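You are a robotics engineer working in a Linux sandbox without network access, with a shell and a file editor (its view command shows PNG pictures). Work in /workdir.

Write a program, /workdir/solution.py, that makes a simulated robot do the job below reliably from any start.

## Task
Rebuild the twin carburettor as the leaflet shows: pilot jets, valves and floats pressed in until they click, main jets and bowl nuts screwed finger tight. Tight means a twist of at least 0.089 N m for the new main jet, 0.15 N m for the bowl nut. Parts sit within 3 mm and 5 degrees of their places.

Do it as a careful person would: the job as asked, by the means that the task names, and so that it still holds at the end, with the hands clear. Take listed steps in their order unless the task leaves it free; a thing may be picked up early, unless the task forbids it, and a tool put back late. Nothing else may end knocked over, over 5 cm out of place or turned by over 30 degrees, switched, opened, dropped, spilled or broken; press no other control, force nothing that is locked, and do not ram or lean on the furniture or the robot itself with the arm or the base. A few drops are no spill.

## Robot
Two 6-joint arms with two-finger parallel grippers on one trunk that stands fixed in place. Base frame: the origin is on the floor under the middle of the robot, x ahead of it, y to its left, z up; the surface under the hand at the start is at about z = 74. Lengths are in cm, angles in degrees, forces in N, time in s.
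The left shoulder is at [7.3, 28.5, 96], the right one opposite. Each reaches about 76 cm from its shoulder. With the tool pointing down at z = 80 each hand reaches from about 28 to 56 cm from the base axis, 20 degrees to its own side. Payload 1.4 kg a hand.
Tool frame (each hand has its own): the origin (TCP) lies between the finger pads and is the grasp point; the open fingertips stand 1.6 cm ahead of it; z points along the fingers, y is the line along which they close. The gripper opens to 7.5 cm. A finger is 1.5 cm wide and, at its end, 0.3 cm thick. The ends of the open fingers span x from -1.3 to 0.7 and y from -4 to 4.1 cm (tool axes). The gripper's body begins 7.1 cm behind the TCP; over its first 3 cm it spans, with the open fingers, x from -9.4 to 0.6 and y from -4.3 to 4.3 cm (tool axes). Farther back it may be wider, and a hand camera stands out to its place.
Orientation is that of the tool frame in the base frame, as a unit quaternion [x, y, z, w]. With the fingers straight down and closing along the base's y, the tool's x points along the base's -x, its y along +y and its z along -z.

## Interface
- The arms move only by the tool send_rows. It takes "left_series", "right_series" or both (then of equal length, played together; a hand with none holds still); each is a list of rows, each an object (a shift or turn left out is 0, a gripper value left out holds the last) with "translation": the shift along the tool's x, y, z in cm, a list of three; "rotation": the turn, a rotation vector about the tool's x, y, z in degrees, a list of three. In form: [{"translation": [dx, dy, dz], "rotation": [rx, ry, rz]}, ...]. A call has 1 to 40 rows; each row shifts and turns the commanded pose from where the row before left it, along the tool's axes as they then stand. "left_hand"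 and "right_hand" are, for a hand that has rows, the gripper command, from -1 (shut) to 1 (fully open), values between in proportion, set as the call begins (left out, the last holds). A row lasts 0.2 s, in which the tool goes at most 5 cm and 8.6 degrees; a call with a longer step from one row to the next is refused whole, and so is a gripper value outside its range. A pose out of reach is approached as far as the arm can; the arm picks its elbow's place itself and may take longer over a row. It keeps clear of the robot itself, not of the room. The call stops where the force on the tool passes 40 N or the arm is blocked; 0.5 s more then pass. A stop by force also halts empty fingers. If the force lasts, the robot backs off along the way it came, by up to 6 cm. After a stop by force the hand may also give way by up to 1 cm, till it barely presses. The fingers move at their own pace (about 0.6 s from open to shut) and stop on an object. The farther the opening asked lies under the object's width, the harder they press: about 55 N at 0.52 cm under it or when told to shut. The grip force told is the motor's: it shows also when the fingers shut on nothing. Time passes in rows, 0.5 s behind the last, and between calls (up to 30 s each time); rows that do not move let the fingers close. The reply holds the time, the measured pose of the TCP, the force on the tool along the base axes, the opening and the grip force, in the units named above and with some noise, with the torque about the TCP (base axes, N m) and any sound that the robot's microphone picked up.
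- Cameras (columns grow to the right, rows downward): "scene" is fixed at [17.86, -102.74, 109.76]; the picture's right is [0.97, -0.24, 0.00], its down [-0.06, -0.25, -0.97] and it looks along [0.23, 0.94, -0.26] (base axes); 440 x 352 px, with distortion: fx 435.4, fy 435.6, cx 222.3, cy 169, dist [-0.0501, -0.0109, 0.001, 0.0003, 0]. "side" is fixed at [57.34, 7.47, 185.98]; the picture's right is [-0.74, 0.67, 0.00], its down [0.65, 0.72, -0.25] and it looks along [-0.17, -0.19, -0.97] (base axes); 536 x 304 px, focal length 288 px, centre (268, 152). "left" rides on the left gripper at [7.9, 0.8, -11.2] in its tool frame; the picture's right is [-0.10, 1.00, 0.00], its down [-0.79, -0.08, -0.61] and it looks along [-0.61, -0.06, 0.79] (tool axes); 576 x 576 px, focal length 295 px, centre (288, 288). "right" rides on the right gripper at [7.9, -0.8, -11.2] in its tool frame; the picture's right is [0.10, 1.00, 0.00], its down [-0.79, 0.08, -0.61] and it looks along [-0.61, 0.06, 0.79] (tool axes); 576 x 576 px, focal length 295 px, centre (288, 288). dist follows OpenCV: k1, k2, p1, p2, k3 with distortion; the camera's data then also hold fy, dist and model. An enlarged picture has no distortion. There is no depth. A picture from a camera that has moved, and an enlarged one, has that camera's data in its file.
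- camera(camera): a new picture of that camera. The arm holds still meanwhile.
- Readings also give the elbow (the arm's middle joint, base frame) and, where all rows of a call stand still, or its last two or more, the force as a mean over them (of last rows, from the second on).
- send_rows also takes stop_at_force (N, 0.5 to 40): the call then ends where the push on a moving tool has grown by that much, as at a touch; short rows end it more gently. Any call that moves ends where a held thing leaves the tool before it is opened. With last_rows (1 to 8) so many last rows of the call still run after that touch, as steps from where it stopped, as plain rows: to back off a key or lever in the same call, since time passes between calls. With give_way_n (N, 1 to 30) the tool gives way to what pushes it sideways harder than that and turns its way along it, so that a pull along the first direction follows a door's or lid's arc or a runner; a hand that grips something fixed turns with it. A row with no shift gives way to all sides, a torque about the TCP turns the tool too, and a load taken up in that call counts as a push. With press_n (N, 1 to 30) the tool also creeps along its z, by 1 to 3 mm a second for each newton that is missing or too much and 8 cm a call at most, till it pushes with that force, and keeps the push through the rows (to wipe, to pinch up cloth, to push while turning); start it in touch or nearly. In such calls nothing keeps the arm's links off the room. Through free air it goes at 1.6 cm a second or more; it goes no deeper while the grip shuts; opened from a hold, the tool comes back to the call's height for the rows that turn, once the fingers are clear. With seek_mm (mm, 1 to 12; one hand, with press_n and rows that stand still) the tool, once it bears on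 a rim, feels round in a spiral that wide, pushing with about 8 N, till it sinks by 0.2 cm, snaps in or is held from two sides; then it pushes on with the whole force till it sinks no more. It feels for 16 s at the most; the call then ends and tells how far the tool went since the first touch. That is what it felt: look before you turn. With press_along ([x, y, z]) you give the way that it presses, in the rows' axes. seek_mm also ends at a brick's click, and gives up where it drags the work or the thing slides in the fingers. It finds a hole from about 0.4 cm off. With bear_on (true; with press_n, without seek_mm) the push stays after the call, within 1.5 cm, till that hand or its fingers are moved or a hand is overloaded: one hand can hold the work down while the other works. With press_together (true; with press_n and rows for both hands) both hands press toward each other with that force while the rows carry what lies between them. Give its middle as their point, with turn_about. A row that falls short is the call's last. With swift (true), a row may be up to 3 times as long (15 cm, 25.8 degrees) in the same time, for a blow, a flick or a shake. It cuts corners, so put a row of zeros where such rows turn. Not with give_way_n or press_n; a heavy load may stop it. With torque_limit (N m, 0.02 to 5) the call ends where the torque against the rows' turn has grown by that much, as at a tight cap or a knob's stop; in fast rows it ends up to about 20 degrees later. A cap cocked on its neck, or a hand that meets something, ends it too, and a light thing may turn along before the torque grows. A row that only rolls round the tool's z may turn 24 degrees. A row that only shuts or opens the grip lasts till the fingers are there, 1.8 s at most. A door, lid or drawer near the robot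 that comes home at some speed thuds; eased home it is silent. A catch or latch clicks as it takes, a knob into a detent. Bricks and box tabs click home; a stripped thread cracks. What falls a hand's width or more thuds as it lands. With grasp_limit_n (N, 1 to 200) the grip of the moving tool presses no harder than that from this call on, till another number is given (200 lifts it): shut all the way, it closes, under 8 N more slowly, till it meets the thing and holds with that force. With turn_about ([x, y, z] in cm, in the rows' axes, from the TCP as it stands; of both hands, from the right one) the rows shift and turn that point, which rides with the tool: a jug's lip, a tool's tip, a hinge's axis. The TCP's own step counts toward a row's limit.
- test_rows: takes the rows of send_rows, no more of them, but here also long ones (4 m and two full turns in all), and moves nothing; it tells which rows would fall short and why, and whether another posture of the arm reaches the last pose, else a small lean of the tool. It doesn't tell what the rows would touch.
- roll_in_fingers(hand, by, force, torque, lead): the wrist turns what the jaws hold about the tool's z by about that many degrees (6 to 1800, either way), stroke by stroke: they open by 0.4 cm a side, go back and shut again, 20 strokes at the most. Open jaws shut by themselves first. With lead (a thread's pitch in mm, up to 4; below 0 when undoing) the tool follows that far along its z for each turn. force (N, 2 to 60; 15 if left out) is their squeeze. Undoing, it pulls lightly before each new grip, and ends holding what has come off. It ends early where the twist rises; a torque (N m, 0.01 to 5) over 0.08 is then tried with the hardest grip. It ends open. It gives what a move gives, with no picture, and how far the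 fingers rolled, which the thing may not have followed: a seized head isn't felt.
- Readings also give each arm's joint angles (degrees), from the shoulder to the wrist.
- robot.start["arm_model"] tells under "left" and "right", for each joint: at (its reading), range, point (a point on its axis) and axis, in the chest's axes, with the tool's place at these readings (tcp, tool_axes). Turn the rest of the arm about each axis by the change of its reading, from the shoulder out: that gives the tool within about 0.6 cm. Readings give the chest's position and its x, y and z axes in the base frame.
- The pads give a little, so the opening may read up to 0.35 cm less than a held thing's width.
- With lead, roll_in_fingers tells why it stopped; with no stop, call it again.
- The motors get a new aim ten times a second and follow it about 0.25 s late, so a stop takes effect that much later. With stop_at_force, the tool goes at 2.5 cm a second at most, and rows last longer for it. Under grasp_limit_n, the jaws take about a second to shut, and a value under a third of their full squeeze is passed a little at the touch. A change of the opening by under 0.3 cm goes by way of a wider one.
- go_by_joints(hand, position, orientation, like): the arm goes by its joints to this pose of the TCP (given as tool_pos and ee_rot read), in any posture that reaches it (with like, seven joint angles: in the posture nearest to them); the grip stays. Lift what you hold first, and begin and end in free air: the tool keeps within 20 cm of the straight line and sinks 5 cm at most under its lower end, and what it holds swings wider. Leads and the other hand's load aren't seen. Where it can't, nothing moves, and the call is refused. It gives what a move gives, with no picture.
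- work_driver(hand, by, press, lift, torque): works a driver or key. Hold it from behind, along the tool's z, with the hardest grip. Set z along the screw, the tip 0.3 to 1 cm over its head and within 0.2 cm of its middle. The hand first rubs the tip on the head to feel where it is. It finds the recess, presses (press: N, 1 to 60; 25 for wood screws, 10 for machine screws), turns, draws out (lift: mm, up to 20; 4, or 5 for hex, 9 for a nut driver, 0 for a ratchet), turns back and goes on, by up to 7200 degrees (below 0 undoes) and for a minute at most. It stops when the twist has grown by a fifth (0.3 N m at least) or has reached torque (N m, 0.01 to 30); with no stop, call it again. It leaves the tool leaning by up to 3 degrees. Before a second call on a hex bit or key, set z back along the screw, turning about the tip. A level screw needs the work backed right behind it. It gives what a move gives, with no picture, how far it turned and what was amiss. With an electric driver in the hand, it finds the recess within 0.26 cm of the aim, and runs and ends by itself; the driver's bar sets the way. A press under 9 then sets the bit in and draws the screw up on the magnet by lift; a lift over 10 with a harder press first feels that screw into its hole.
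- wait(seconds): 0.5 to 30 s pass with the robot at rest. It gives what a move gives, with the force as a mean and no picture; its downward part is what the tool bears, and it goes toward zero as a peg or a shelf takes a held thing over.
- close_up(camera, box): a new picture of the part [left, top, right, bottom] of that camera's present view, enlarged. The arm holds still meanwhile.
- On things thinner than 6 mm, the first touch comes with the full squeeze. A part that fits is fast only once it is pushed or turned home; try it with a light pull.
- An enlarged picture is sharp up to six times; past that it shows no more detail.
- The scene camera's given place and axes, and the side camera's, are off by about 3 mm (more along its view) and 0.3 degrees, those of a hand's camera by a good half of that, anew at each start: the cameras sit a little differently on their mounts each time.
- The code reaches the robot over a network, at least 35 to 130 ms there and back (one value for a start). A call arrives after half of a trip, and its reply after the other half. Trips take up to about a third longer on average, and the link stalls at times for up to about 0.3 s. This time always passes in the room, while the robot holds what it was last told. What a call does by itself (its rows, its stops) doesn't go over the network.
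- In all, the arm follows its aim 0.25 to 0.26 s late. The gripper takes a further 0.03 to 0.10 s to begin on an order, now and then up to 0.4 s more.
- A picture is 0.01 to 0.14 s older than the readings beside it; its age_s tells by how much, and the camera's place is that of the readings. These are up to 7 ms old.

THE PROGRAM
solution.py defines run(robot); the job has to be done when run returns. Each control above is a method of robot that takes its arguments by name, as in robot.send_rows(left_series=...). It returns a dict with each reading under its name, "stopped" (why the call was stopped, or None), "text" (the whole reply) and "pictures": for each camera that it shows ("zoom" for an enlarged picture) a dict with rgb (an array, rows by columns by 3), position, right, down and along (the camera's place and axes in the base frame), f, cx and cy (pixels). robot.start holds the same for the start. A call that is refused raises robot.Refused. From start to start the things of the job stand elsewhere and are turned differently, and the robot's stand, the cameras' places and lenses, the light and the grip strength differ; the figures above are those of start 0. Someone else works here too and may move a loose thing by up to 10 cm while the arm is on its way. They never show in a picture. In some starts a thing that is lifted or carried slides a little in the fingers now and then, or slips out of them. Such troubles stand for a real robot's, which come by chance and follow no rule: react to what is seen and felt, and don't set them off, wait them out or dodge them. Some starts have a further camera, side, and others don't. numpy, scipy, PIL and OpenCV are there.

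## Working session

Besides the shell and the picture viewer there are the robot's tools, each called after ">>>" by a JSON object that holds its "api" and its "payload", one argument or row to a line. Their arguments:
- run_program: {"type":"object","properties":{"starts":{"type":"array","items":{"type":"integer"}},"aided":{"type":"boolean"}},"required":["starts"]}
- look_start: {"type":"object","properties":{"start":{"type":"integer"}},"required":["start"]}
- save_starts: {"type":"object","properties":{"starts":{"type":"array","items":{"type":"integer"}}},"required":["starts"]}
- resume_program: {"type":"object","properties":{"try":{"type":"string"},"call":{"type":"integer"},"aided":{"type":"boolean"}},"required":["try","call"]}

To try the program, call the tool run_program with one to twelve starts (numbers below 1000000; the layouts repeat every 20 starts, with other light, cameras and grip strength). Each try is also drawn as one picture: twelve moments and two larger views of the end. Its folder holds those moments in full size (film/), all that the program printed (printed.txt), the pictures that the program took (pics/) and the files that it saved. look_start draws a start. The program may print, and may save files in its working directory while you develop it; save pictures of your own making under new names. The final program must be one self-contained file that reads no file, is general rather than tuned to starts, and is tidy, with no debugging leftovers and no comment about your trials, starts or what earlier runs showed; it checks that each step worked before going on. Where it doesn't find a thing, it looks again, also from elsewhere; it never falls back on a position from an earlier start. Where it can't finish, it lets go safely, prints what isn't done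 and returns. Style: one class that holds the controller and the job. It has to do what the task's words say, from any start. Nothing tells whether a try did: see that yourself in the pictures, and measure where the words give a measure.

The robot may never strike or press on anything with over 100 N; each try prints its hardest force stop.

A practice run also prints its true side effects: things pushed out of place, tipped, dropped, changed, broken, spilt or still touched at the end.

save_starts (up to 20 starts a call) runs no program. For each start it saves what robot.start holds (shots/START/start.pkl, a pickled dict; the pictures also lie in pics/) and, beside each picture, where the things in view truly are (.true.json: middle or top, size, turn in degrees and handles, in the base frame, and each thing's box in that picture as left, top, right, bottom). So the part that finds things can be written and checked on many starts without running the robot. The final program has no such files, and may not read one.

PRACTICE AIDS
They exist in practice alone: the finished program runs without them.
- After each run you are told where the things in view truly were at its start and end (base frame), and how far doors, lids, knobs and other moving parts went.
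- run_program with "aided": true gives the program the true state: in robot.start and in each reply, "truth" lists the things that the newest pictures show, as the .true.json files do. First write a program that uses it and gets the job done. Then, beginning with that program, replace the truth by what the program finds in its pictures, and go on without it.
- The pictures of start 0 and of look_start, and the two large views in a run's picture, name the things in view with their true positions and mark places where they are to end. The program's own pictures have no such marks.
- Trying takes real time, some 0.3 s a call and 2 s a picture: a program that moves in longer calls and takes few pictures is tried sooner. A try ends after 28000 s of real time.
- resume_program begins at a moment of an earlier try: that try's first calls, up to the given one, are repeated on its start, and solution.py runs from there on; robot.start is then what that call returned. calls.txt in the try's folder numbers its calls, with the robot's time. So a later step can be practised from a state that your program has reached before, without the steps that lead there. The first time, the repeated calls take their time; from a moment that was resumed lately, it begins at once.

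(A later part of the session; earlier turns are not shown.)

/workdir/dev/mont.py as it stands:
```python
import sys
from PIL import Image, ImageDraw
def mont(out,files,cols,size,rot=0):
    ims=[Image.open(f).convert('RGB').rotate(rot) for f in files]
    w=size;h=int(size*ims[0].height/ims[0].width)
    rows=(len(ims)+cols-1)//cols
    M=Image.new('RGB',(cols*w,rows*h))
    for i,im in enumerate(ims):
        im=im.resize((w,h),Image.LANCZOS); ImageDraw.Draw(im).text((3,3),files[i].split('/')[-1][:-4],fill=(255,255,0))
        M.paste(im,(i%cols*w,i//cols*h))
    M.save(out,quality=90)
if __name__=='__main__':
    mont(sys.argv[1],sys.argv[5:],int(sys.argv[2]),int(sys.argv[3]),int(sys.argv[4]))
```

>>> {"api": "run_program", "payload": {
  "starts": [200,201,202,203,204,205,206,207,208,209]
}}

```text
start 200: the program ran to its end; ended at 3345 s after 1611 calls; force stops 0; side effects: cb nut0 on the floor; picture: runs/042_start200/film.png
truly, at the start (base frame, cm): twin carburettor middle [48.5, -12.5, 80.2], turned -84.0 degrees; emulsion tube middle [34.5, -1.5, 75.6], turned 40.0 degrees; bowl gasket middle [52.8, 9.0, 75.9], turned -90.0 degrees; carburettor bowl middle [52.8, 19.0, 76.5], turned -90.0 degrees; emulsion tube middle [42.3, -45.9, 76.4], turned -88.0 degrees; bowl gasket middle [51.5, -41.1, 75.9], turned -89.0 degrees; carburettor bowl middle [51.3, -31.1, 76.5], turned -89.0 degrees; new main jet middle [37.2, 16.2, 77.5], turned -90.0 degrees; new pilot jet middle [44.2, 25.9, 75.1], turned 86.0 degrees; float valve middle [33.0, 2.1, 74.9], turned -16.0 degrees; carburettor float middle [53.0, 32.1, 75.2], turned 165.0 degrees; bowl nut middle [31.1, 23.2, 75.9], turned -47.0 degrees; new main jet middle [35.7, -34.2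, 77.5], turned -89.0 degrees; new pilot jet middle [32.8, -49.2, 75.1], turned 151.0 degrees; float valve middle [31.0, -31.7, 74.9], turned -65.0 degrees; carburettor float middle [33.9, -10.6, 75.2], turned -166.0 degrees
truly, at the end (base frame, cm): twin carburettor middle [48.5, -12.5, 80.2], turned -84.0 degrees; bowl gasket middle [48.0, -7.0, 84.9], turned -84.0 degrees; carburettor bowl middle [48.0, -7.0, 86.7], turned -84.0 degrees; bowl gasket middle [49.1, -17.9, 84.9], turned -85.0 degrees; carburettor bowl middle [49.1, -17.9, 86.7], turned -84.0 degrees; carburettor float middle [48.2, -7.0, 85.2], turned -84.0 degrees; carburettor float middle [49.3, -17.9, 85.2], turned -84.0 degrees; bowl nut middle [48.0, -7.0, 87.7], turned 75.0 degrees; pebble middle [61.2, 34.7, 74.2], turned -40.0 degrees; sweet wrapper middle [63.3, 35.9, 74.0], its own corners [[61.1, 35.6, 74.0], [64.9, 34.5, 74.0], [65.5, 36.2, 74.0], [61.7, 37.4, 74.0]], 100% lying open; carburettor parts board middle [47.0, 14.0, 75.7], turned -90.0 degrees; carburettor leaflet middle [74.8, 3.2, 87.3], turned -87.0 degrees; carburettor parts board middle [45.6, -36.2, 75.7], turned -89.0 degrees
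Setback: stopped in row 10 (left hand): the held thing left the tool; the commanded pose is now the measured one
Setback: stopped in row 4 (left hand): the held thing left the tool; the commanded pose is now the measured one
Setback: no bowl nut is to be seen
Setback: no bowl nut is to be seen
Setback: no bowl nut is to be seen
Setback: no bowl nut is to be seen

start 201: the program ran to its end; ended at 1511 s after 988 calls; force stops 0; side effects: none; picture: runs/042_start201/film.png
truly, at the start (base frame, cm): twin carburettor middle [47.2, -1.5, 80.2], turned -98.0 degrees; emulsion tube middle [26.4, 2.2, 75.6], turned 69.0 degrees; bowl gasket middle [47.8, 19.0, 75.9], turned -90.0 degrees; carburettor bowl middle [51.7, 35.6, 76.3], turned -177.0 degrees; emulsion tube middle [26.9, 12.8, 75.6], turned -176.0 degrees; bowl gasket middle [47.8, -31.0, 75.9], turned -90.0 degrees; carburettor bowl middle [47.8, -21.0, 76.5], turned -90.0 degrees; new main jet middle [32.2, 26.2, 77.5], turned -90.0 degrees; new pilot jet middle [27.7, 34.6, 75.1], turned -110.0 degrees; float valve middle [31.4, 5.9, 74.9], turned 146.0 degrees; carburettor float middle [40.3, 29.9, 76.0], turned 29.0 degrees; bowl nut middle [29.3, -3.9, 75.9], turned 84.0 degrees; new main jet middle [32.2, -23.8, 77.5], turned -90.0 degrees; new pilot jet middle [37.0, -13.9, 75.1], turned 106.0 degrees; float valve middle [26.7, -32.1, 74.9], turned -56.0 degrees; carburettor float middle [31.7, -43.4, 75.2], turned -136.0 degrees
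truly, at the end (base frame, cm): twin carburettor middle [47.2, -1.5, 80.2], turned -98.0 degrees; emulsion tube middle [46.4, -7.0, 85.7], turned 63.0 degrees; bowl gasket middle [48.1, 3.9, 84.9], turned -98.0 degrees; carburettor bowl middle [48.1, 3.9, 86.7], turned 82.0 degrees; emulsion tube middle [48.0, 3.9, 85.7], turned -172.0 degrees; bowl gasket middle [46.5, -7.0, 84.9], turned -98.0 degrees; carburettor bowl middle [46.4, -7.1, 86.7], turned -99.0 degrees; new main jet middle [48.0, 3.9, 87.4], turned -40.0 degrees; new pilot jet middle [46.3, 4.2, 85.3], turned 99.0 degrees; float valve middle [49.7, 3.6, 84.9], turned 167.0 degrees; carburettor float middle [48.3, 3.9, 85.2], turned -98.0 degrees; bowl nut middle [48.0, 3.9, 87.7], turned 118.0 degrees; new main jet middle [46.4, -7.0, 87.4], turned -36.0 degrees; new pilot jet middle [44.7, -6.7, 85.3], turned 117.0 degrees; carburettor float middle [46.7, -7.0, 85.2], turned -99.0 degrees; bowl nut middle [46.4, -7.0, 87.7], turned 180.0 degrees
The carburettor is rebuilt.

start 202: the program ran to its end; ended at 1602 s after 1017 calls; force stops 0; side effects: none; picture: runs/042_start202/film.png
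truly, at the start (base frame, cm): twin carburettor middle [44.1, -6.5, 80.2], turned 69.0 degrees; emulsion tube middle [22.0, 18.2, 75.6], turned 144.0 degrees; bowl gasket middle [42.8, 14.0, 75.9], turned -90.0 degrees; carburettor bowl middle [30.4, 36.9, 75.7], turned -70.0 degrees; emulsion tube middle [34.4, -43.9, 75.6], turned 176.0 degrees; bowl gasket middle [42.8, -36.0, 75.9], turned -90.0 degrees; carburettor bowl middle [42.8, -26.0, 76.5], turned -90.0 degrees; new main jet middle [27.2, 21.2, 77.5], turned -90.0 degrees; new pilot jet middle [30.1, -4.0, 75.1], turned -13.0 degrees; float valve middle [23.5, 22.7, 74.9], turned -20.0 degrees; carburettor float middle [28.4, 3.2, 75.2], turned 36.0 degrees; bowl nut middle [30.9, 24.8, 76.7], turned 162.0 degrees; new main jet middle [27.2, -28.8, 77.5], turned -90.0 degrees; new pilot jet middle [29.7, -10.6, 75.1], turned 164.0 degrees; float valve middle [37.8, -46.1, 74.9], turned 123.0 degrees; carburettor float middle [33.0, -26.0, 76.0], turned -90.0 degrees
truly, at the end (base frame, cm): twin carburettor middle [44.1, -6.5, 80.2], turned 69.0 degrees; emulsion tube middle [46.0, -1.3, 85.7], turned 160.0 degrees; bowl gasket middle [46.0, -1.3, 84.9], turned -111.0 degrees; carburettor bowl middle [46.0, -1.3, 86.7], turned -110.0 degrees; bowl gasket middle [42.2, -11.6, 84.9], turned -111.0 degrees; carburettor bowl middle [42.2, -11.6, 86.7], turned -111.0 degrees; new main jet middle [46.0, -1.3, 87.4], turned 15.0 degrees; new pilot jet middle [47.7, -2.0, 85.3], turned -27.0 degrees; float valve middle [44.4, -0.7, 84.9], turned 48.0 degrees; carburettor float middle [41.9, -11.5, 85.2], turned 70.0 degrees; bowl nut middle [46.0, -1.3, 87.7], turned 107.0 degrees; new pilot jet middle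 [43.9, -12.3, 85.3], turned 165.0 degrees; carburettor float middle [45.8, -1.2, 85.2], turned 70.0 degrees; bowl nut middle [42.2, -11.6, 87.7], turned -26.0 degrees; fallen leaf middle [25.5, 49.2, 74.2], turned -125.0 degrees; carburettor parts board middle [37.0, -31.0, 75.7], turned -90.0 degrees
The carburettor is rebuilt.

start 203: the program ran to its end; ended at 1653 s after 1111 calls; force stops 0; side effects: none; picture: runs/042_start203/film.png
truly, at the start (base frame, cm): twin carburettor middle [54.0, -10.7, 80.2], turned -97.0 degrees; emulsion tube middle [37.5, 4.2, 76.4], turned 42.0 degrees; bowl gasket middle [52.8, 9.0, 75.9], turned -90.0 degrees; carburettor bowl middle [56.8, 25.3, 76.3], turned -166.0 degrees; emulsion tube middle [40.9, -8.8, 75.6], turned -144.0 degrees; bowl gasket middle [52.8, -41.0, 75.9], turned -90.0 degrees; carburettor bowl middle [53.2, -28.9, 76.5], turned 104.0 degrees; new main jet middle [37.2, 16.2, 77.5], turned -90.0 degrees; new pilot jet middle [45.7, 16.8, 75.9], turned -95.0 degrees; float valve middle [49.0, 14.6, 75.7], turned 140.0 degrees; carburettor float middle [44.6, 31.5, 75.2], turned -170.0 degrees; bowl nut middle [44.0, 21.1, 76.7], turned -121.0 degrees; new main jet middle [37.2, -33.8, 77.5], turned -90.0 degrees; new pilot jet middle [39.8, -43.9, 75.9], turned 35.0 degrees; float valve middle [44.3, -36.6, 75.7], turned -57.0 degrees; carburettor float middle [36.1, -18.2, 75.2], turned 157.0 degrees
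truly, at the end (base frame, cm): twin carburettor middle [53.8, -10.7, 80.2], turned -97.0 degrees; emulsion tube middle [54.5, -5.2, 85.7], turned -30.0 degrees; bowl gasket middle [54.5, -5.2, 84.9], turned -97.0 degrees; carburettor bowl middle [54.5, -5.2, 86.7], turned -97.0 degrees; emulsion tube middle [53.1, -16.1, 85.7], turned -133.0 degrees; bowl gasket middle [53.2, -16.1, 84.9], turned -97.0 degrees; carburettor bowl middle [53.1, -16.1, 86.7], turned 83.0 degrees; new main jet middle [54.5, -5.2, 87.4], turned -48.0 degrees; new pilot jet middle [52.7, -5.0, 85.3], turned -82.0 degrees; carburettor float middle [54.8, -5.3, 85.2], turned -98.0 degrees; bowl nut middle [54.5, -5.2, 87.7], turned 116.0 degrees; new main jet middle [53.1, -16.1, 87.4], turned 149.0 degrees; float valve middle [54.8, -16.4, 84.9], turned 36.0 degrees; carburettor float middle [53.4, -16.2, 85.2], turned -97.0 degrees; bowl nut middle [53.1, -16.1, 87.7], turned -59.0 degrees; carburettor parts board middle [47.0, -36.0, 75.7], turned -90.0 degrees
The carburettor is rebuilt.

start 204: the program ran to its end; ended at 1661 s after 965 calls; force stops 0; side effects: none; picture: runs/042_start204/film.png
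truly, at the start (base frame, cm): twin carburettor middle [30.8, -6.3, 80.2], turned -23.0 degrees; emulsion tube middle [30.3, 6.2, 75.6], turned 155.0 degrees; bowl gasket middle [37.1, 13.7, 75.9], turned -89.0 degrees; carburettor bowl middle [36.9, 23.7, 76.5], turned -89.0 degrees; emulsion tube middle [18.2, -40.1, 75.6], turned -47.0 degrees; bowl gasket middle [37.8, -36.0, 75.9], turned -90.0 degrees; carburettor bowl middle [41.0, -24.3, 76.5], turned -21.0 degrees; new main jet middle [21.4, 20.7, 77.5], turned -89.0 degrees; new pilot jet middle [18.9, 12.6, 75.1], turned 95.0 degrees; float valve middle [35.0, 30.2, 74.9], turned 38.0 degrees; carburettor float middle [26.3, 21.2, 76.0], turned -176.0 degrees; bowl nut middle [26.6, 9.4, 76.7], turned 83.0 degrees; new main jet middle [22.2, -28.8, 77.5], turned -90.0 degrees; new pilot jet middle [25.0, -37.8, 75.9], turned -47.0 degrees; float valve middle [21.2, -45.8, 74.9], turned 48.0 degrees; carburettor float middle [35.3, -44.0, 75.5], turned 171.0 degrees
truly, at the end (base frame, cm): twin carburettor middle [30.8, -6.3, 80.2], turned -23.0 degrees; emulsion tube middle [25.8, -4.2, 85.7], turned 169.0 degrees; bowl gasket middle [25.8, -4.1, 84.9], turned 157.0 degrees; carburettor bowl middle [25.8, -4.1, 86.7], turned 157.0 degrees; bowl gasket middle [35.8, -8.5, 84.9], turned -23.0 degrees; carburettor bowl middle [35.8, -8.5, 86.7], turned -23.0 degrees; new main jet middle [25.7, -4.2, 87.4], turned -25.0 degrees; new pilot jet middle [35.1, -10.2, 85.3], turned -34.0 degrees; float valve middle [26.4, -2.6, 84.9], turned -25.0 degrees; carburettor float middle [25.8, -3.9, 85.2], turned -23.0 degrees; bowl nut middle [25.7, -4.2, 87.7], turned 75.0 degrees; carburettor float middle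 [35.9, -8.3, 85.2], turned -23.0 degrees; bowl nut middle [35.8, -8.5, 87.7], turned 132.0 degrees; fallen leaf middle [20.5, 49.2, 74.2], turned -125.0 degrees; carburettor parts board middle [32.0, -31.0, 75.7], turned -90.0 degrees; fallen leaf middle [27.0, 58.0, 74.2], turned 153.0 degrees
Setback: a board was in the way of the pilot jet
The carburettor is rebuilt.

start 205: the program ran to its end; ended at 1601 s after 1041 calls; force stops 0; side effects: none; picture: runs/042_start205/film.png
truly, at the start (base frame, cm): twin carburettor middle [47.5, -9.8, 80.2], turned -83.0 degrees; emulsion tube middle [31.7, 26.6, 75.6], turned -132.0 degrees; bowl gasket middle [47.8, 9.0, 75.9], turned -90.0 degrees; carburettor bowl middle [51.8, 24.1, 76.4], turned -179.0 degrees; emulsion tube middle [37.4, -13.7, 75.6], turned 171.0 degrees; bowl gasket middle [48.8, -40.6, 75.9], turned -94.0 degrees; carburettor bowl middle [50.5, -27.7, 76.5], turned 100.0 degrees; new main jet middle [32.2, 16.2, 77.5], turned -90.0 degrees; new pilot jet middle [38.8, 27.9, 75.1], turned 147.0 degrees; float valve middle [36.6, -3.3, 74.9], turned -7.0 degrees; carburettor float middle [38.1, 19.0, 76.0], turned -90.0 degrees; bowl nut middle [31.3, -12.9, 75.9], turned 104.0 degrees; new main jet middle [33.6, -32.4, 77.5], turned -94.0 degrees; new pilot jet middle [26.4, -33.3, 75.1], turned 152.0 degrees; float valve middle [38.3, -50.9, 74.9], turned -17.0 degrees; carburettor float middle [39.6, -30.0, 76.0], turned -94.0 degrees
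truly, at the end (base frame, cm): twin carburettor middle [47.4, -9.8, 80.2], turned -83.0 degrees; emulsion tube middle [46.8, -4.4, 85.7], turned -119.0 degrees; bowl gasket middle [46.8, -4.4, 84.9], turned -83.0 degrees; carburettor bowl middle [46.9, -4.4, 86.7], turned 97.0 degrees; emulsion tube middle [48.1, -15.3, 85.7], turned 59.0 degrees; bowl gasket middle [48.0, -15.2, 84.9], turned -83.0 degrees; carburettor bowl middle [48.1, -15.3, 86.7], turned 96.0 degrees; new main jet middle [46.8, -4.4, 87.4], turned -28.0 degrees; new pilot jet middle [45.0, -4.6, 85.3], turned 162.0 degrees; float valve middle [48.5, -4.2, 84.9], turned -54.0 degrees; carburettor float middle [47.1, -4.3, 85.2], turned -84.0 degrees; bowl nut middle [46.8, -4.4, 87.7], turned 74.0 degrees; new main jet middle [48.1, -15.3, 87.4], turned -23.0 degrees; carburettor float middle [48.3, -15.3, 85.2], turned -84.0 degrees; bowl nut middle [48.1, -15.3, 87.7], turned 74.0 degrees; fallen leaf middle [37.0, 53.0, 74.2], turned 153.0 degrees
Setback: stopped in row 6 (right hand): the held thing left the tool; the commanded pose is now the measured one
The carburettor is rebuilt.

start 206: the program ran to its end; ended at 2569 s after 1573 calls; force stops 0; side effects: none; picture: runs/042_start206/film.png
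truly, at the start (base frame, cm): twin carburettor middle [55.6, -11.5, 80.2], turned -92.0 degrees; emulsion tube middle [39.5, 2.1, 74.5], turned 155.0 degrees; bowl gasket middle [52.8, 9.0, 75.9], turned -90.0 degrees; carburettor bowl middle [52.6, 30.8, 75.7], turned -131.0 degrees; emulsion tube middle [41.8, -20.9, 75.6], turned -61.0 degrees; bowl gasket middle [52.8, -41.0, 75.9], turned -90.0 degrees; carburettor bowl middle [40.2, -49.4, 76.2], turned -169.0 degrees; new main jet middle [37.2, 16.2, 77.5], turned -90.0 degrees; new pilot jet middle [32.8, -0.2, 75.1], turned 56.0 degrees; float valve middle [48.2, 15.5, 75.7], turned 95.0 degrees; carburettor float middle [35.4, 30.3, 75.2], turned -171.0 degrees; bowl nut middle [41.4, -0.3, 75.9], turned -127.0 degrees; new main jet middle [37.2, -33.8, 77.5], turned -90.0 degrees; new pilot jet middle [31.8, -35.6, 75.1], turned 71.0 degrees; float valve middle [46.7, -49.5, 74.9], turned 135.0 degrees; carburettor float middle [39.6, -12.7, 75.2], turned -164.0 degrees
truly, at the end (base frame, cm): twin carburettor middle [55.3, -11.4, 80.2], turned -91.0 degrees; bowl gasket middle [55.4, -5.9, 84.9], turned -91.0 degrees; carburettor bowl middle [55.4, -5.9, 86.7], turned -92.0 degrees; bowl gasket middle [55.1, -16.8, 84.9], turned -91.0 degrees; carburettor bowl middle [55.2, -16.9, 86.7], turned -91.0 degrees; new main jet middle [55.4, -5.9, 87.4], turned -98.0 degrees; float valve middle [56.9, -16.9, 84.9], turned -55.0 degrees; carburettor float middle [55.7, -5.9, 85.2], turned -92.0 degrees; bowl nut middle [55.4, -5.9, 87.7], turned -179.0 degrees; carburettor float middle [55.4, -16.9, 85.2], turned -91.0 degrees; bowl nut middle [55.2, -16.9, 87.7], turned -55.0 degrees; fallen leaf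 middle [35.5, 44.2, 74.2], turned -125.0 degrees; fallen leaf middle [42.0, 53.0, 74.2], turned 153.0 degrees; carburettor parts board middle [47.0, -36.0, 75.7], turned -90.0 degrees
Setback: stopped in row 10 (right hand): the arm was blocked (hand on something outside); the commanded pose is now the measured one
Setback: the float valve did not stay where it was put
Setback: the emulsion tube is not seen in its place
Setback: stopped in row 8 (right hand): the held thing left the tool; the commanded pose is now the measured one
The carburettor is rebuilt.

start 207: the program ran to its end; ended at 1735 s after 1074 calls; force stops 0; side effects: none; picture: runs/042_start207/film.png
truly, at the start (base frame, cm): twin carburettor middle [41.0, -6.0, 80.2], turned -90.0 degrees; emulsion tube middle [32.2, 10.4, 76.4], turned -70.0 degrees; bowl gasket middle [42.8, 14.0, 75.9], turned -90.0 degrees; carburettor bowl middle [33.0, 30.5, 76.3], turned 82.0 degrees; emulsion tube middle [35.5, -25.1, 76.4], turned -136.0 degrees; bowl gasket middle [42.8, -36.0, 75.9], turned -90.0 degrees; carburettor bowl middle [46.5, -24.7, 76.5], turned 149.0 degrees; new main jet middle [27.2, 21.2, 77.5], turned -90.0 degrees; new pilot jet middle [46.2, 7.3, 75.1], turned -138.0 degrees; float valve middle [22.9, 20.3, 74.9], turned 72.0 degrees; carburettor float middle [27.4, 5.1, 75.2], turned -168.0 degrees; bowl nut middle [34.4, 19.1, 76.7], turned -107.0 degrees; new main jet middle [27.2, -28.8, 77.5], turned -90.0 degrees; new pilot jet middle [42.0, -42.1, 75.1], turned 106.0 degrees; float valve middle [22.4, -29.2, 74.9], turned 61.0 degrees; carburettor float middle [38.5, -49.5, 75.2], turned 135.0 degrees
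truly, at the end (base frame, cm): twin carburettor middle [41.0, -6.0, 80.2], turned -90.0 degrees; emulsion tube middle [41.0, -0.5, 85.7], turned -67.0 degrees; bowl gasket middle [41.0, -0.5, 84.9], turned -90.0 degrees; carburettor bowl middle [41.0, -0.6, 86.7], turned 90.0 degrees; emulsion tube middle [41.0, -11.5, 85.7], turned -126.0 degrees; bowl gasket middle [41.0, -11.5, 84.9], turned -90.0 degrees; carburettor bowl middle [41.0, -11.5, 86.7], turned 90.0 degrees; new main jet middle [41.0, -0.5, 87.4], turned -93.0 degrees; new pilot jet middle [39.2, -0.5, 85.3], turned 110.0 degrees; float valve middle [42.7, -0.5, 84.9], turned 124.0 degrees; carburettor float middle [41.3, -0.5, 85.2], turned -90.0 degrees; bowl nut middle [41.0, -0.5, 87.7], turned -113.0 degrees; carburettor float middle [41.3, -11.5, 85.2], turned -90.0 degrees; bowl nut middle [41.0, -11.5, 87.7], turned 9.0 degrees; carburettor parts board middle [37.0, -31.0, 75.7], turned -90.0 degrees; carburettor parts board middle [37.0, 19.0, 75.7], turned -90.0 degrees
Setback: stopped in row 10 (right hand): the held thing left the tool; the commanded pose is now the measured one
Setback: stopped in row 5 (right hand): the held thing left the tool; the commanded pose is now the measured one
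The carburettor is rebuilt.

start 208: the program ran to its end; ended at 1441 s after 914 calls; force stops 0; side effects: none; picture: runs/042_start208/film.png
truly, at the start (base frame, cm): twin carburettor middle [44.9, -10.0, 80.2], turned -95.0 degrees; emulsion tube middle [21.4, 19.3, 75.6], turned -164.0 degrees; bowl gasket middle [42.8, 9.0, 75.9], turned -90.0 degrees; carburettor bowl middle [30.3, -6.8, 75.7], turned -150.0 degrees; emulsion tube middle [27.0, -49.8, 75.6], turned -24.0 degrees; bowl gasket middle [41.4, -40.8, 75.9], turned -87.0 degrees; carburettor bowl middle [42.2, -26.6, 76.5], turned 91.0 degrees; new main jet middle [27.2, 16.2, 77.5], turned -90.0 degrees; new pilot jet middle [30.5, 27.8, 75.1], turned -141.0 degrees; float valve middle [30.2, 10.9, 75.7], turned 38.0 degrees; carburettor float middle [45.3, 19.6, 76.0], turned 155.0 degrees; bowl nut middle [22.1, 5.3, 75.9], turned -56.0 degrees; new main jet middle [25.4, -34.4, 77.5], turned -87.0 degrees; new pilot jet middle [26.3, -15.6, 75.1], turned 104.0 degrees; float valve middle [30.1, -50.4, 74.5], turned -174.0 degrees; carburettor float middle [31.2, -31.3, 76.0], turned -87.0 degrees
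truly, at the end (base frame, cm): twin carburettor middle [44.9, -10.0, 80.2], turned -95.0 degrees; emulsion tube middle [45.4, -4.5, 85.7], turned 162.0 degrees; bowl gasket middle [45.4, -4.5, 84.9], turned -95.0 degrees; carburettor bowl middle [45.4, -4.5, 86.7], turned 85.0 degrees; bowl gasket middle [44.3, -15.5, 84.9], turned -95.0 degrees; carburettor bowl middle [44.4, -15.5, 86.7], turned 85.0 degrees; new main jet middle [45.4, -4.5, 87.4], turned -41.0 degrees; new pilot jet middle [43.6, -4.3, 85.3], turned -145.0 degrees; float valve middle [47.1, -4.6, 84.9], turned 56.0 degrees; carburettor float middle [45.6, -4.5, 85.2], turned -95.0 degrees; bowl nut middle [45.4, -4.5, 87.7], turned 3.0 degrees; new pilot jet middle [42.6, -15.3, 85.3], turned 112.0 degrees; carburettor float middle [44.7, -15.5, 85.2], turned -95.0 degrees; bowl nut middle [44.4, -15.4, 87.7], turned 65.0 degrees; fallen leaf middle [25.5, 44.2, 74.2], turned -125.0 degrees; carburettor parts board middle [35.3, -36.1, 75.7], turned -87.0 degrees
The carburettor is rebuilt.

start 209: the program ran to its end; ended at 1612 s after 1063 calls; force stops 0; side effects: none; picture: runs/042_start209/film.png
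truly, at the start (base frame, cm): twin carburettor middle [39.8, 3.4, 80.2], turned -177.0 degrees; emulsion tube middle [30.3, 13.6, 76.7], turned -109.0 degrees; bowl gasket middle [47.7, 17.3, 75.9], turned -92.0 degrees; carburettor bowl middle [41.9, 40.1, 75.7], turned -40.0 degrees; emulsion tube middle [29.2, -16.0, 75.6], turned 96.0 degrees; bowl gasket middle [47.8, -31.0, 75.9], turned -90.0 degrees; carburettor bowl middle [47.6, -11.8, 76.2], turned 60.0 degrees; new main jet middle [32.4, 25.1, 77.5], turned -92.0 degrees; new pilot jet middle [26.7, 19.6, 75.1], turned -52.0 degrees; float valve middle [36.8, 28.8, 75.7], turned -1.0 degrees; carburettor float middle [49.1, 24.7, 76.0], turned 85.0 degrees; bowl nut middle [37.4, 23.9, 76.7], turned 23.0 degrees; new main jet middle [32.2, -23.8, 77.5], turned -90.0 degrees; new pilot jet middle [36.7, -6.0, 75.1], turned 140.0 degrees; float valve middle [37.4, -25.6, 75.7], turned 51.0 degrees; carburettor float middle [31.2, -38.0, 75.6], turned 103.0 degrees
truly, at the end (base frame, cm): twin carburettor middle [39.9, 3.5, 80.2], turned -177.0 degrees; emulsion tube middle [45.4, 3.7, 85.7], turned -130.0 degrees; bowl gasket middle [45.4, 3.8, 84.9], turned -177.0 degrees; carburettor bowl middle [45.3, 3.8, 86.7], turned -177.0 degrees; emulsion tube middle [34.4, 3.2, 85.7], turned 97.0 degrees; bowl gasket middle [34.4, 3.3, 84.9], turned 2.0 degrees; carburettor bowl middle [34.4, 3.2, 86.7], turned -177.0 degrees; new main jet middle [45.4, 3.7, 87.4], turned -61.0 degrees; new pilot jet middle [34.3, 5.0, 85.3], turned -2.0 degrees; float valve middle [34.5, 1.5, 84.9], turned -19.0 degrees; carburettor float middle [45.4, 3.5, 85.2], turned -177.0 degrees; bowl nut middle [45.4, 3.7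, 87.7], turned -20.0 degrees; float valve middle [45.5, 2.0, 84.9], turned -164.0 degrees; carburettor float middle [34.4, 3.0, 85.2], turned -177.0 degrees; bowl nut middle [34.4, 3.2, 87.7], turned 100.0 degrees; fallen leaf middle [30.5, 54.2, 74.2], turned -125.0 degrees
The carburettor is rebuilt.
```

```bash
cd /workdir; dev/sum 042 150 12; cat dev/lg; grep -n "===== bowl nut" runs/042_start200/log.txt; awk '/===== bowl nut 0 0/{p=1} p' runs/042_start200/log.txt | head -30 | cut -c1-220
```

```text
== 200
 # 181 send_rows None ['heard: pop']
 # 592 send_rows stopped in row 10 (left hand): the held thing left the tool ['heard: thud']
592 t956 SETBACK stopped in row 10 (left hand): the held thing left the tool
 # 798 send_rows stopped in row 4 (left hand): the held thing left the tool ['heard: thud']
798 t1301 SETBACK stopped in row 4 (left hand): the held thing left the tool
1180 t2088 SETBACK no bowl nut is to be seen
1303 t2464 SETBACK no bowl nut is to be seen
1446 t2862 SETBACK no bowl nut is to be seen
1608 t3338 SETBACK no bowl nut is to be seen
CRASH Traceback (most recent call last):
1611 t3345 END 15 cpu 523.8 mem 448
== 201
988 t1511 END 16 cpu 150.26 mem 249
== 202
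1017 t1602 END 16 cpu 165.83 mem 248
== 203
 # 167 send_rows None ['heard: pop']
1111 t1653 END 16 cpu 170.17 mem 346
== 204
211 t399 SETBACK a board was in the way of the pilot jet
 # 603 send_rows None ['heard: pop']
965 t1661 END 16 cpu 208.0 mem 296
== 205
659 t1016 SETBACK stopped in row 6 (right hand): the held thing left the tool
1041 t1601 END 16 cpu 163.57 mem 390
== 206
255 t484 SETBACK stopped in row 10 (right hand): the arm was blocked (hand on something outside)
270 t511 SETBACK the float valve did not stay where it was put
398 t794 SETBACK the emulsion tube is not seen in its place
1121 t1885 SETBACK stopped in row 8 (right hand): the held thing left the tool
1573 t2569 END 15 cpu 472.49 mem 471
== 207
653 t1021 SETBACK stopped in row 10 (right hand): the held thing left the tool
735 t1166 SETBACK stopped in row 5 (right hand): the held thing left the tool
1074 t1734 END 16 cpu 197.17 mem 389
== 208
914 t1441 END 16 cpu 242.53 mem 422
== 209
1063 t1612 END 16 cpu 162.35 mem 249
#!/bin/bash
# dev/lg RUN START FROM TO
awk -v a=$3 -v b=$4 '{n=($1=="#")?$2:$1; if(n+0>=a && n+0<=b) print}' /workdir/runs/$1_start$2/log.txt | sed 's/  */ /g;s/\b0\././g' | cut -c1-${5:-170}
520:786 t1278 ===== bowl nut 0 0
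532:802 t1306 ===== bowl nut 0 1
655:1094 t1860 ===== bowl nut 1 0
667:1183 t2095 ===== bowl nut 1 1
691:1306 t2470 ===== bowl nut 1 2
719:1447 t2862 ===== bowl nut 1 3
786 t1278 ===== bowl nut 0 0
786 t1278 PLAN [31.7 23.4 76. ] up 1.00 [l 30/1.50>30/0.24 c6 @[48.5 -6.7 85.7]]
789 t1291 locate [ 0.2   0.01 -0.  ] [-0.4 -0.3 -0.3] share 0.80 len 36.7
790 t1293 settled 1 [0.03 0.05 0.05]
791 t1294 settled 1 [ 0.06 -0.05  0.01]
792 t1294 locate [-0.01  0.04  0.03] [0.6 0.3 0.1] share 0.78 len 37.6
795 t1296 settled 3 [0.05 0.04 0.07]
796 t1298 settled 0 [0.02 0.05 0.02]
797 t1299 shut 1.6 26.4 [0.02 0.   3.55]
   # 798 send_rows stopped in row 4 (left hand): the held thing left the tool; the commanded pose is now the measured one ['heard: thud']
798 t1301 SETBACK stopped in row 4 (left hand): the held thing left the tool; the commanded pose is now the measured one
   at left [31.9 23.4 80.1] lean 30 [ -6.  -1.  59.   9. -20.  31.] op 0.0
802 t1306 ===== bowl nut 0 1
805 t1315 carb [ 0.18 -0.1  -0.06] [-0.5 -0.3  0. ] share 0.64 len 270.7
806 t1315 locate [-0.77  0.11 -0.06] [ 0.3  0.3 -1.5] share 0.20 len 33.1
808 t1320 carb [-0.11  0.06  0.08] [ 0.4  0.  -0. ] share 0.57 len 181.2
809 t1320 locate [-0.1  -0.62 -0.06] [-0.2  0.1  0.3] share 0.17 len 32.6
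811 t1326 carb [0.04 0.07 0.05] [-0.3 -0.   0. ] share 0.54 len 303.7
812 t1326 locate [ 0.15  0.06 -0.15] [-0.1  0.1  4.5] share 0.16 len 28.8
814 t1332 carb [ 0.06 -0.06 -0.13] [ 0.2  0.2 -0.1] share 0.51 len 159.0
815 t1332 locate [ 0.08 -0.83  0.02] [-0.  -0.1 32.6] share 0.18 len 32.3
869 t1430 FOUND ['bowl nut'] [[51.6, -55.5, 75.4], [44.1, -12.9, 75.4], [42.3, -4.5, 75.4], [36.6, -34.2, 77.8], [37.8, 16.5, 77.8], [54.0, -0.6, 75.4], [44.1, -22.2, 75.4], [54.9, -5.1, 74.6]]
869 t1430 INSPECT [ 51.6 -55.5  75.4] 0
874 t1462 INSPECT [ 44.1 -12.9  75.4] 2 bowl nut -0.02 [ 41.4 -13.5  76.6] [-0.3  1.   0.1]; bowl nut -0.09 [ 42.5 -12.7  76.6] [ 0.1 -1.   0.1];
880 t1490 INSPECT [42.3 -4.5 75.4] 2
885 t1503 INSPECT [ 36.6 -34.2  77.8] 2
890 t1517 INSPECT [37.8 16.5 77.8] 2
894 t1528 INSPECT [54.  -0.6 75.4] 2 bowl nut 0.20 [53.5 -2.5 74.9] [ 0.1 -1.   0.1]; bowl nut 0.19 [53.5 -2.5 75. ] [ 0.1 -1.   0.1]; bowl nut 0.15 [53.5 -2.4 75.1] [ 0.1 -1.   0.1];
899 t1548 INSPECT [ 44.1 -22.2  75.4] 2
904 t1562 INSPECT [54.9 -5.1 74.6] 2
```

View /workdir/runs/042_start206/film.png

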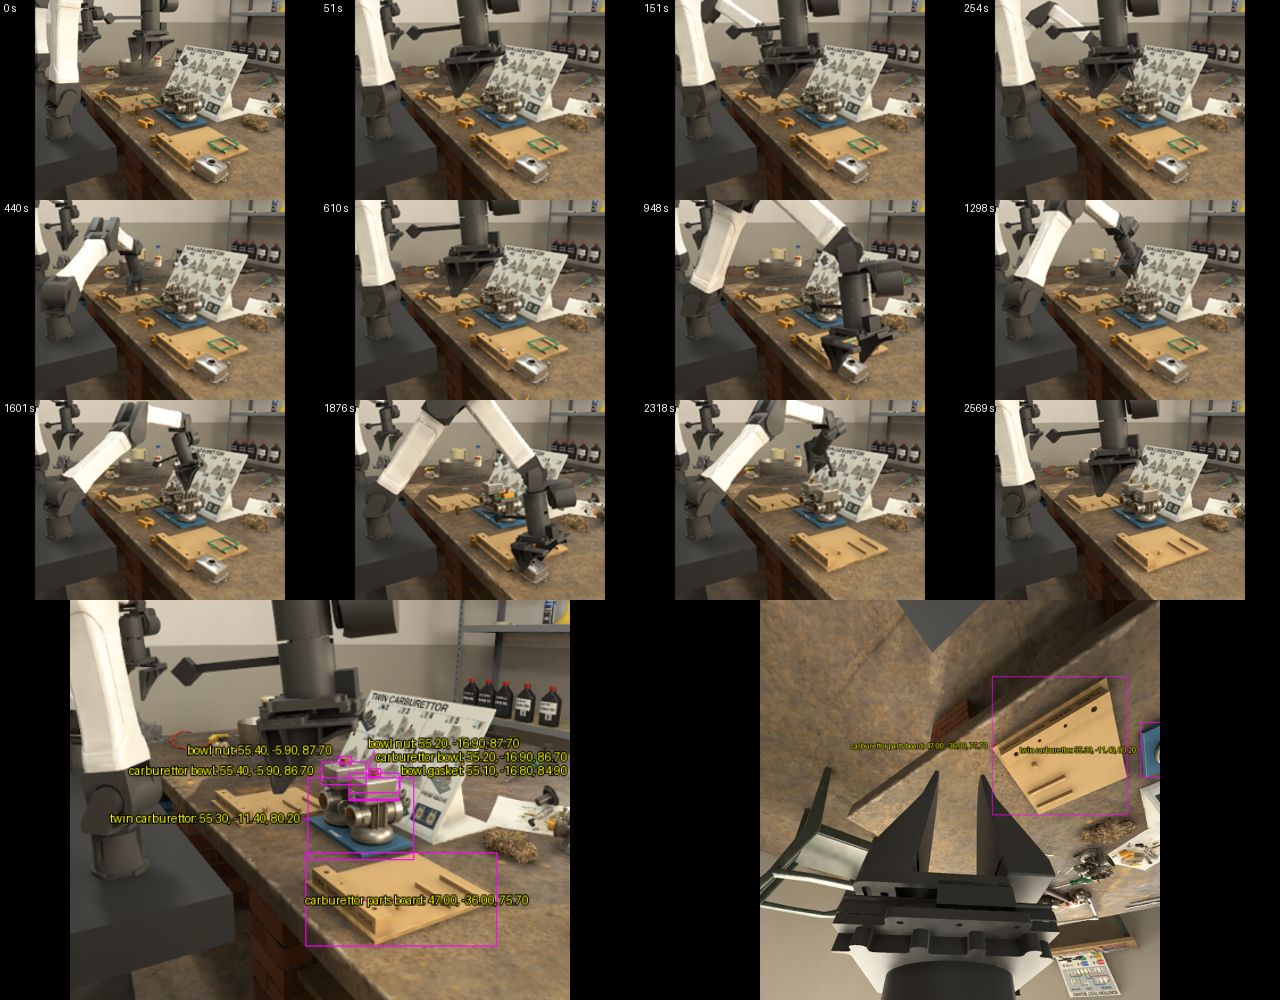

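```bash
cd /workdir && dev/lg 042 206 228 272 200; grep -A1 -E "^(255|270) .*SETBACK" runs/042_start206/log.txt | grep " at "; dev/lg 042 206 375 412 160; rm -f pics/m.jpg; ls runs/042_start206/v | grep -E "^0(2[4-7]|3[89]|40).*jpg" | tr '\n' ' '
```

```text
229 t445 settled 3 [-.05 -.02 -.13]
230 t445 locate [-. .01 -.01] [-.1 -. . ] share .70 len 18.8
232 t447 settled 2 [-.04 -.02 .05]
234 t448 settled 1 [ .03 -.03 .07]
235 t450 shut .86 36.0 [-.14 . 1.45]
236 t451 bring 14.54 -.03 [ 28. 52. -30. 38. -17. 26.]
238 t454 held [.02 .01 .05] [ .3 -.1 . ] share .58 len 15.2
238 t454 bring 13.91 -.04 [ 28. 52. -31. 38. -17. 26.]
239 t454 carb [-.02 -.01 .01] [ .1 -.1 -. ] share .74 len 121.6
239 t454 settled 0 [ .09 -.06 -.3 ]
241 t458 settled 2 [-.09 .04 .05]
242 t458 carb [ .01 .02 -.04] [-. -.1 . ] share .76 len 89.0
247 t462 settled 5 [ .07 .02 -.21]
247 t462 hover [-.06 -.03] h 1.24 tilt .2 F [-.7, -.3, .9] Tz .0 op .86
248 t464 lower 0 [.08 .04] h .82 tilt .1 F [.1, -.6, .0] Tz -.02 op .86
249 t468 press 4 [-.07 -.06] h .48 tilt .1 F [-.45, -.2, 6.67] Tz -.02 op .86
250 t470 press 7 [-.11 -.03] h .40 tilt .3 F [-.86, -.7, 9.24] Tz .02 op .86
251 t473 press 10 [-.17 -.04] h .30 tilt .1 F [.01, .01, 12.85] Tz .0 op .86
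252 t475 press 13 [-.24 -.05] h .17 tilt .6 F [-.05, -.15, 15.37] Tz .01 op .86
253 t478 press 16 [-.41 -.06] h .02 tilt 1.0 F [-.39, -.07, 18.13] Tz .03 op .86
254 t480 press 19 [-.52 -.15] h -.25 tilt 1.5 F [-.59, .12, 19.1] Tz -.1 op .86
 # 255 send_rows stopped in row 10 (right hand): the arm was blocked (hand on something outside); the commanded pose is now the measured one []
255 t484 SETBACK stopped in row 10 (right hand): the arm was blocked (hand on something outside); the commanded pose is now the measured one
259 t488 held [-.2 .11 .72] [-1.2 19.6 .1] share .35 len 14.5
260 t488 held [-.19 .1 .71] [-.9 19.6 . ] share .43 len 13.8
262 t500 lower 0 [-.12 -.1 ] h 2.12 tilt .5 F [-.3, .7, .4] Tz .02 op .86
263 t502 lower 0 [ .03 -.14] h 1.77 tilt .2 F [.6, .1, -.7] Tz -.01 op .86
264 t503 lower 0 [ .05 -. ] h 1.32 tilt .4 F [.0, -.1, .0] Tz .01 op .86
265 t505 lower 0 [ .33 -.15] h 1.32 tilt 1.0 F [-.9, .1, 3.8] Tz .01 op .86
266 t507 lower 1.7 [ .4 -.14] h 1.26 tilt 1.1 F [-.9, .7, 6.1] Tz .0 op .86
269 t511 rose [ .12 -.22 3.07] 1.76
270 t511 locate [3.66 .42 .3 ] [.4 1.5 . ] share .19 len 19.8
270 t511 SETBACK the float valve did not stay where it was put
   at right [57.8 -6.1 85.5] lean 35 [ 28.  50. -29.  37. -16.  22.] op 0.86
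   at right [ 38.5 -40.7  82.6] lean 56 [-34.   6.  61. -20.  38. -35.] op 1.76
377 t758 rose [.09 .13 3.16] 1.14
378 t758 carb [.01 .02 .08] [. .1 . ] share .70 len 123.6
379 t758 out of sight
382 t769 carb [ .11 -.1 -.04] [.2 .2 . ] share .69 len 262.1
383 t769 locate [-.04 .14 .02] [-.9 -.1 . ] share .68 len 12.6
383 t769 SEATED? [-.05 .14 .02 -.91 -.1 . ]
384 t769 carb [. . .01] [ . . -.] share .68 len 265.7
385 t769 locate [-.02 .12 -.09] [ .2 -.1 -. ] share .28 len 14.8
388 t781 carb [-.1 -.02 -.03] [-.1 -.1 -.2] share .71 len 132.4
389 t781 locate [-.08 .06 -.09] [.3 . . ] share .26 len 14.8
391 t785 carb [-.06 .03 .03] [ .1 -. .1] share .72 len 131.6
392 t785 locate [ .06 -.08 -.17] [-. .1 -. ] share .21 len 15.5
394 t789 carb [ .06 .05 -.03] [-.1 -. -. ] share .71 len 130.0
395 t789 locate [-.17 .08 -.03] [.2 . . ] share .26 len 16.6
397 t794 carb [-.06 -.04 . ] [ .1 . -. ] share .75 len 132.4
398 t794 locate [-.08 -.16 -.05] [-.2 .1 -. ] share .25 len 16.9
398 t794 SETBACK the emulsion tube is not seen in its place
399 t794 ===== emulsion tube 0 1
401 t798 carb [.05 .1 .02] [-.1 -. . ] share .72 len 132.4
402 t798 locate [-.07 .02 -.11] [ . -. .] share .28 len 16.7
404 t802 carb [-.05 -.09 .01] [ .1 . -. ] share .73 len 132.8
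405 t802 locate [-.04 -.17 -.05] [ .1 -. . ] share .22 len 16.6
407 t806 carb [ .03 .09 -. ] [-.1 -. . ] share .71 len 132.4
408 t806 locate [-.29 .11 .04] [.1 .1 . ] share .27 len 17.3
410 t810 carb [-.04 -.09 -.02] [ .1 . -. ] share .73 len 133.2
411 t810 locate [-.05 -.19 -.03] [ .1 -.1 . ] share .22 len 16.6
0242_carb.jpg 0255_fail.jpg 0259_held.jpg 0260_held.jpg 0270_fail.jpg 0270_locate.jpg 0276_carb.jpg 0277_locate.jpg 0382_carb.jpg 0383_locate.jpg 0384_carb.jpg 0385_locate.jpg 0388_carb.jpg 0389_locate.jpg 0391_carb.jpg 0392_locate.jpg 0394_carb.jpg 0395_locate.jpg 0397_carb.jpg 0398_fail.jpg 0398_locate.jpg 0401_carb.jpg 0402_locate.jpg 0404_carb.jpg 0405_locate.jpg 0407_carb.jpg 0408_locate.jpg 
```

```bash
cd /workdir && dev/lg 042 206 412 560 200 | grep -E "=====|FOUND|INSPECT|PLAN|SEATED|DONE|SETB" | cut -c1-200; dev/lg 042 206 20 230 200 | grep -E "=====|SEATED|DONE" | head -8;  dev/lg 042 206 360 378 120; cd runs/042_start206/v; python /workdir/dev/mont.py /workdir/pics/m.jpg 4 390 0 0242_carb.jpg 0255_fail.jpg 0260_held.jpg 0276_carb.jpg 0382_carb.jpg 0388_carb.jpg 0394_carb.jpg 0398_fail.jpg
```

```text
465 t902 FOUND ['float valve', 'emulsion tube'] [[50.7, -10.2, 75.4], [37.8, -40.5, 78.0], [33.0, -56.7, 74.6], [50.1, -2.4, 75.4], [62.7, -3.3, 74.6], [49.8, -20.7, 75.4], [49.8, -1.2, 75.8], [62.4, 
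469 t937 INSPECT [ 37.8 -40.5 78. ] 2 float valve .63 [ 37.4 -40.6 77.8] [-1. -.2 . ]; float valve .63 [ 37.4 -40.6 77.9] [-1. -.2 .1]; float valve .20 [ 37.1 -40.4 77.8] [1. .2 . ];
473 t951 INSPECT [ 33. -56.7 74.6] 2 emulsion tube .66 [ 32.8 -57.1 74.2] [-.8 -.6 .1]; emulsion tube .66 [ 32.8 -57.1 74.1] [-.8 -.6 .1]; emulsion tube .65 [ 32.8 -57.1 74.2] [-.8 -.6 .1];
473 t951 PLAN [ 32.8 -57.1 74.2] up .07 [r 1/-.09>1/.36 c11 @[ 48.1 -32.1 75.2]] [r 51/.22>-35/-.05 c17 @[56. -5.9 84.1]]
498 t1007 PLAN [ 47.5 -30.9 75.1] up .06 [r 52/.06>-35/-.05 c18 @[56. -5.9 84.1]]
534 t1057 SEATED? [ .01 .05 .04 -.03 .21 . ]
534 t1057 DONE emulsion tube 0 cpu 319 []
534 t1057 ===== float valve 1 0
534 t1057 PLAN [ 37.4 -40.6 77.8] up .03 [r 58/.11>-30/-.04 c29 @[ 57.4 -17. 83.9]]
122 t272 SEATED? [ .07 .03 .01 -.1 .2 -. ]
122 t272 DONE emulsion tube 0 cpu 102 []
122 t272 ===== emulsion tube 1 0
153 t314 SEATED? [-.05 .05 .08 .02 -.07 -. ]
153 t314 DONE emulsion tube 1 cpu 103 []
153 t314 ===== pilot jet 0 0
190 t365 SEATED? [-.08 -. .08 .07 .28 . ]
190 t365 DONE pilot jet 0 cpu 112 []
360 t729 shut .86 38.2 [-.06 . 1.61]
361 t730 bring 19.57 -.05 [ 27. 60. -49. 54. -13. 26.]
363 t736 held [ .12 . -.03] [-.2 -. -. ] share .65 len 15.1
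363 t736 bring 16.49 -.02 [ 27. 59. -48. 54. -12. 26.]
364 t736 carb [ .12 -.05 -.06] [-. -.1 -.2] share .71 len 121.2
366 t738 settled 2 [.05 .04 . ]
367 t740 settled 1 [-.05 .01 .17]
368 t740 carb [-.06 .13 -.07] [ . -.1 .1] share .73 len 80.3
370 t741 settled 2 [ .01 .05 -.06]
370 t741 hover [-.01 -.05] h 1.09 tilt .1 F [-.8, -1.0, -.2] Tz .0 op .86
371 t743 lower 0 [ .04 -.01] h .78 tilt .1 F [2.6, .9, 1.9] Tz -.01 op .86
372 t746 press 4 [-.06 .07] h .39 tilt .3 F [-.17, -.41, 6.65] Tz .01 op .86
373 t749 press 7 [-.13 .04] h .21 tilt .1 F [-1.35, -.71, 8.4] Tz .02 op .86
 # 374 send_rows None ['heard: snap']
374 t751 press 10 [-.18 .07] h -.30 tilt .4 F [.15, -.36, 11.09] Tz -.03 op .86
377 t758 rose [.09 .13 3.16] 1.14
378 t758 carb [.01 .02 .08] [. .1 . ] share .70 len 123.6
```

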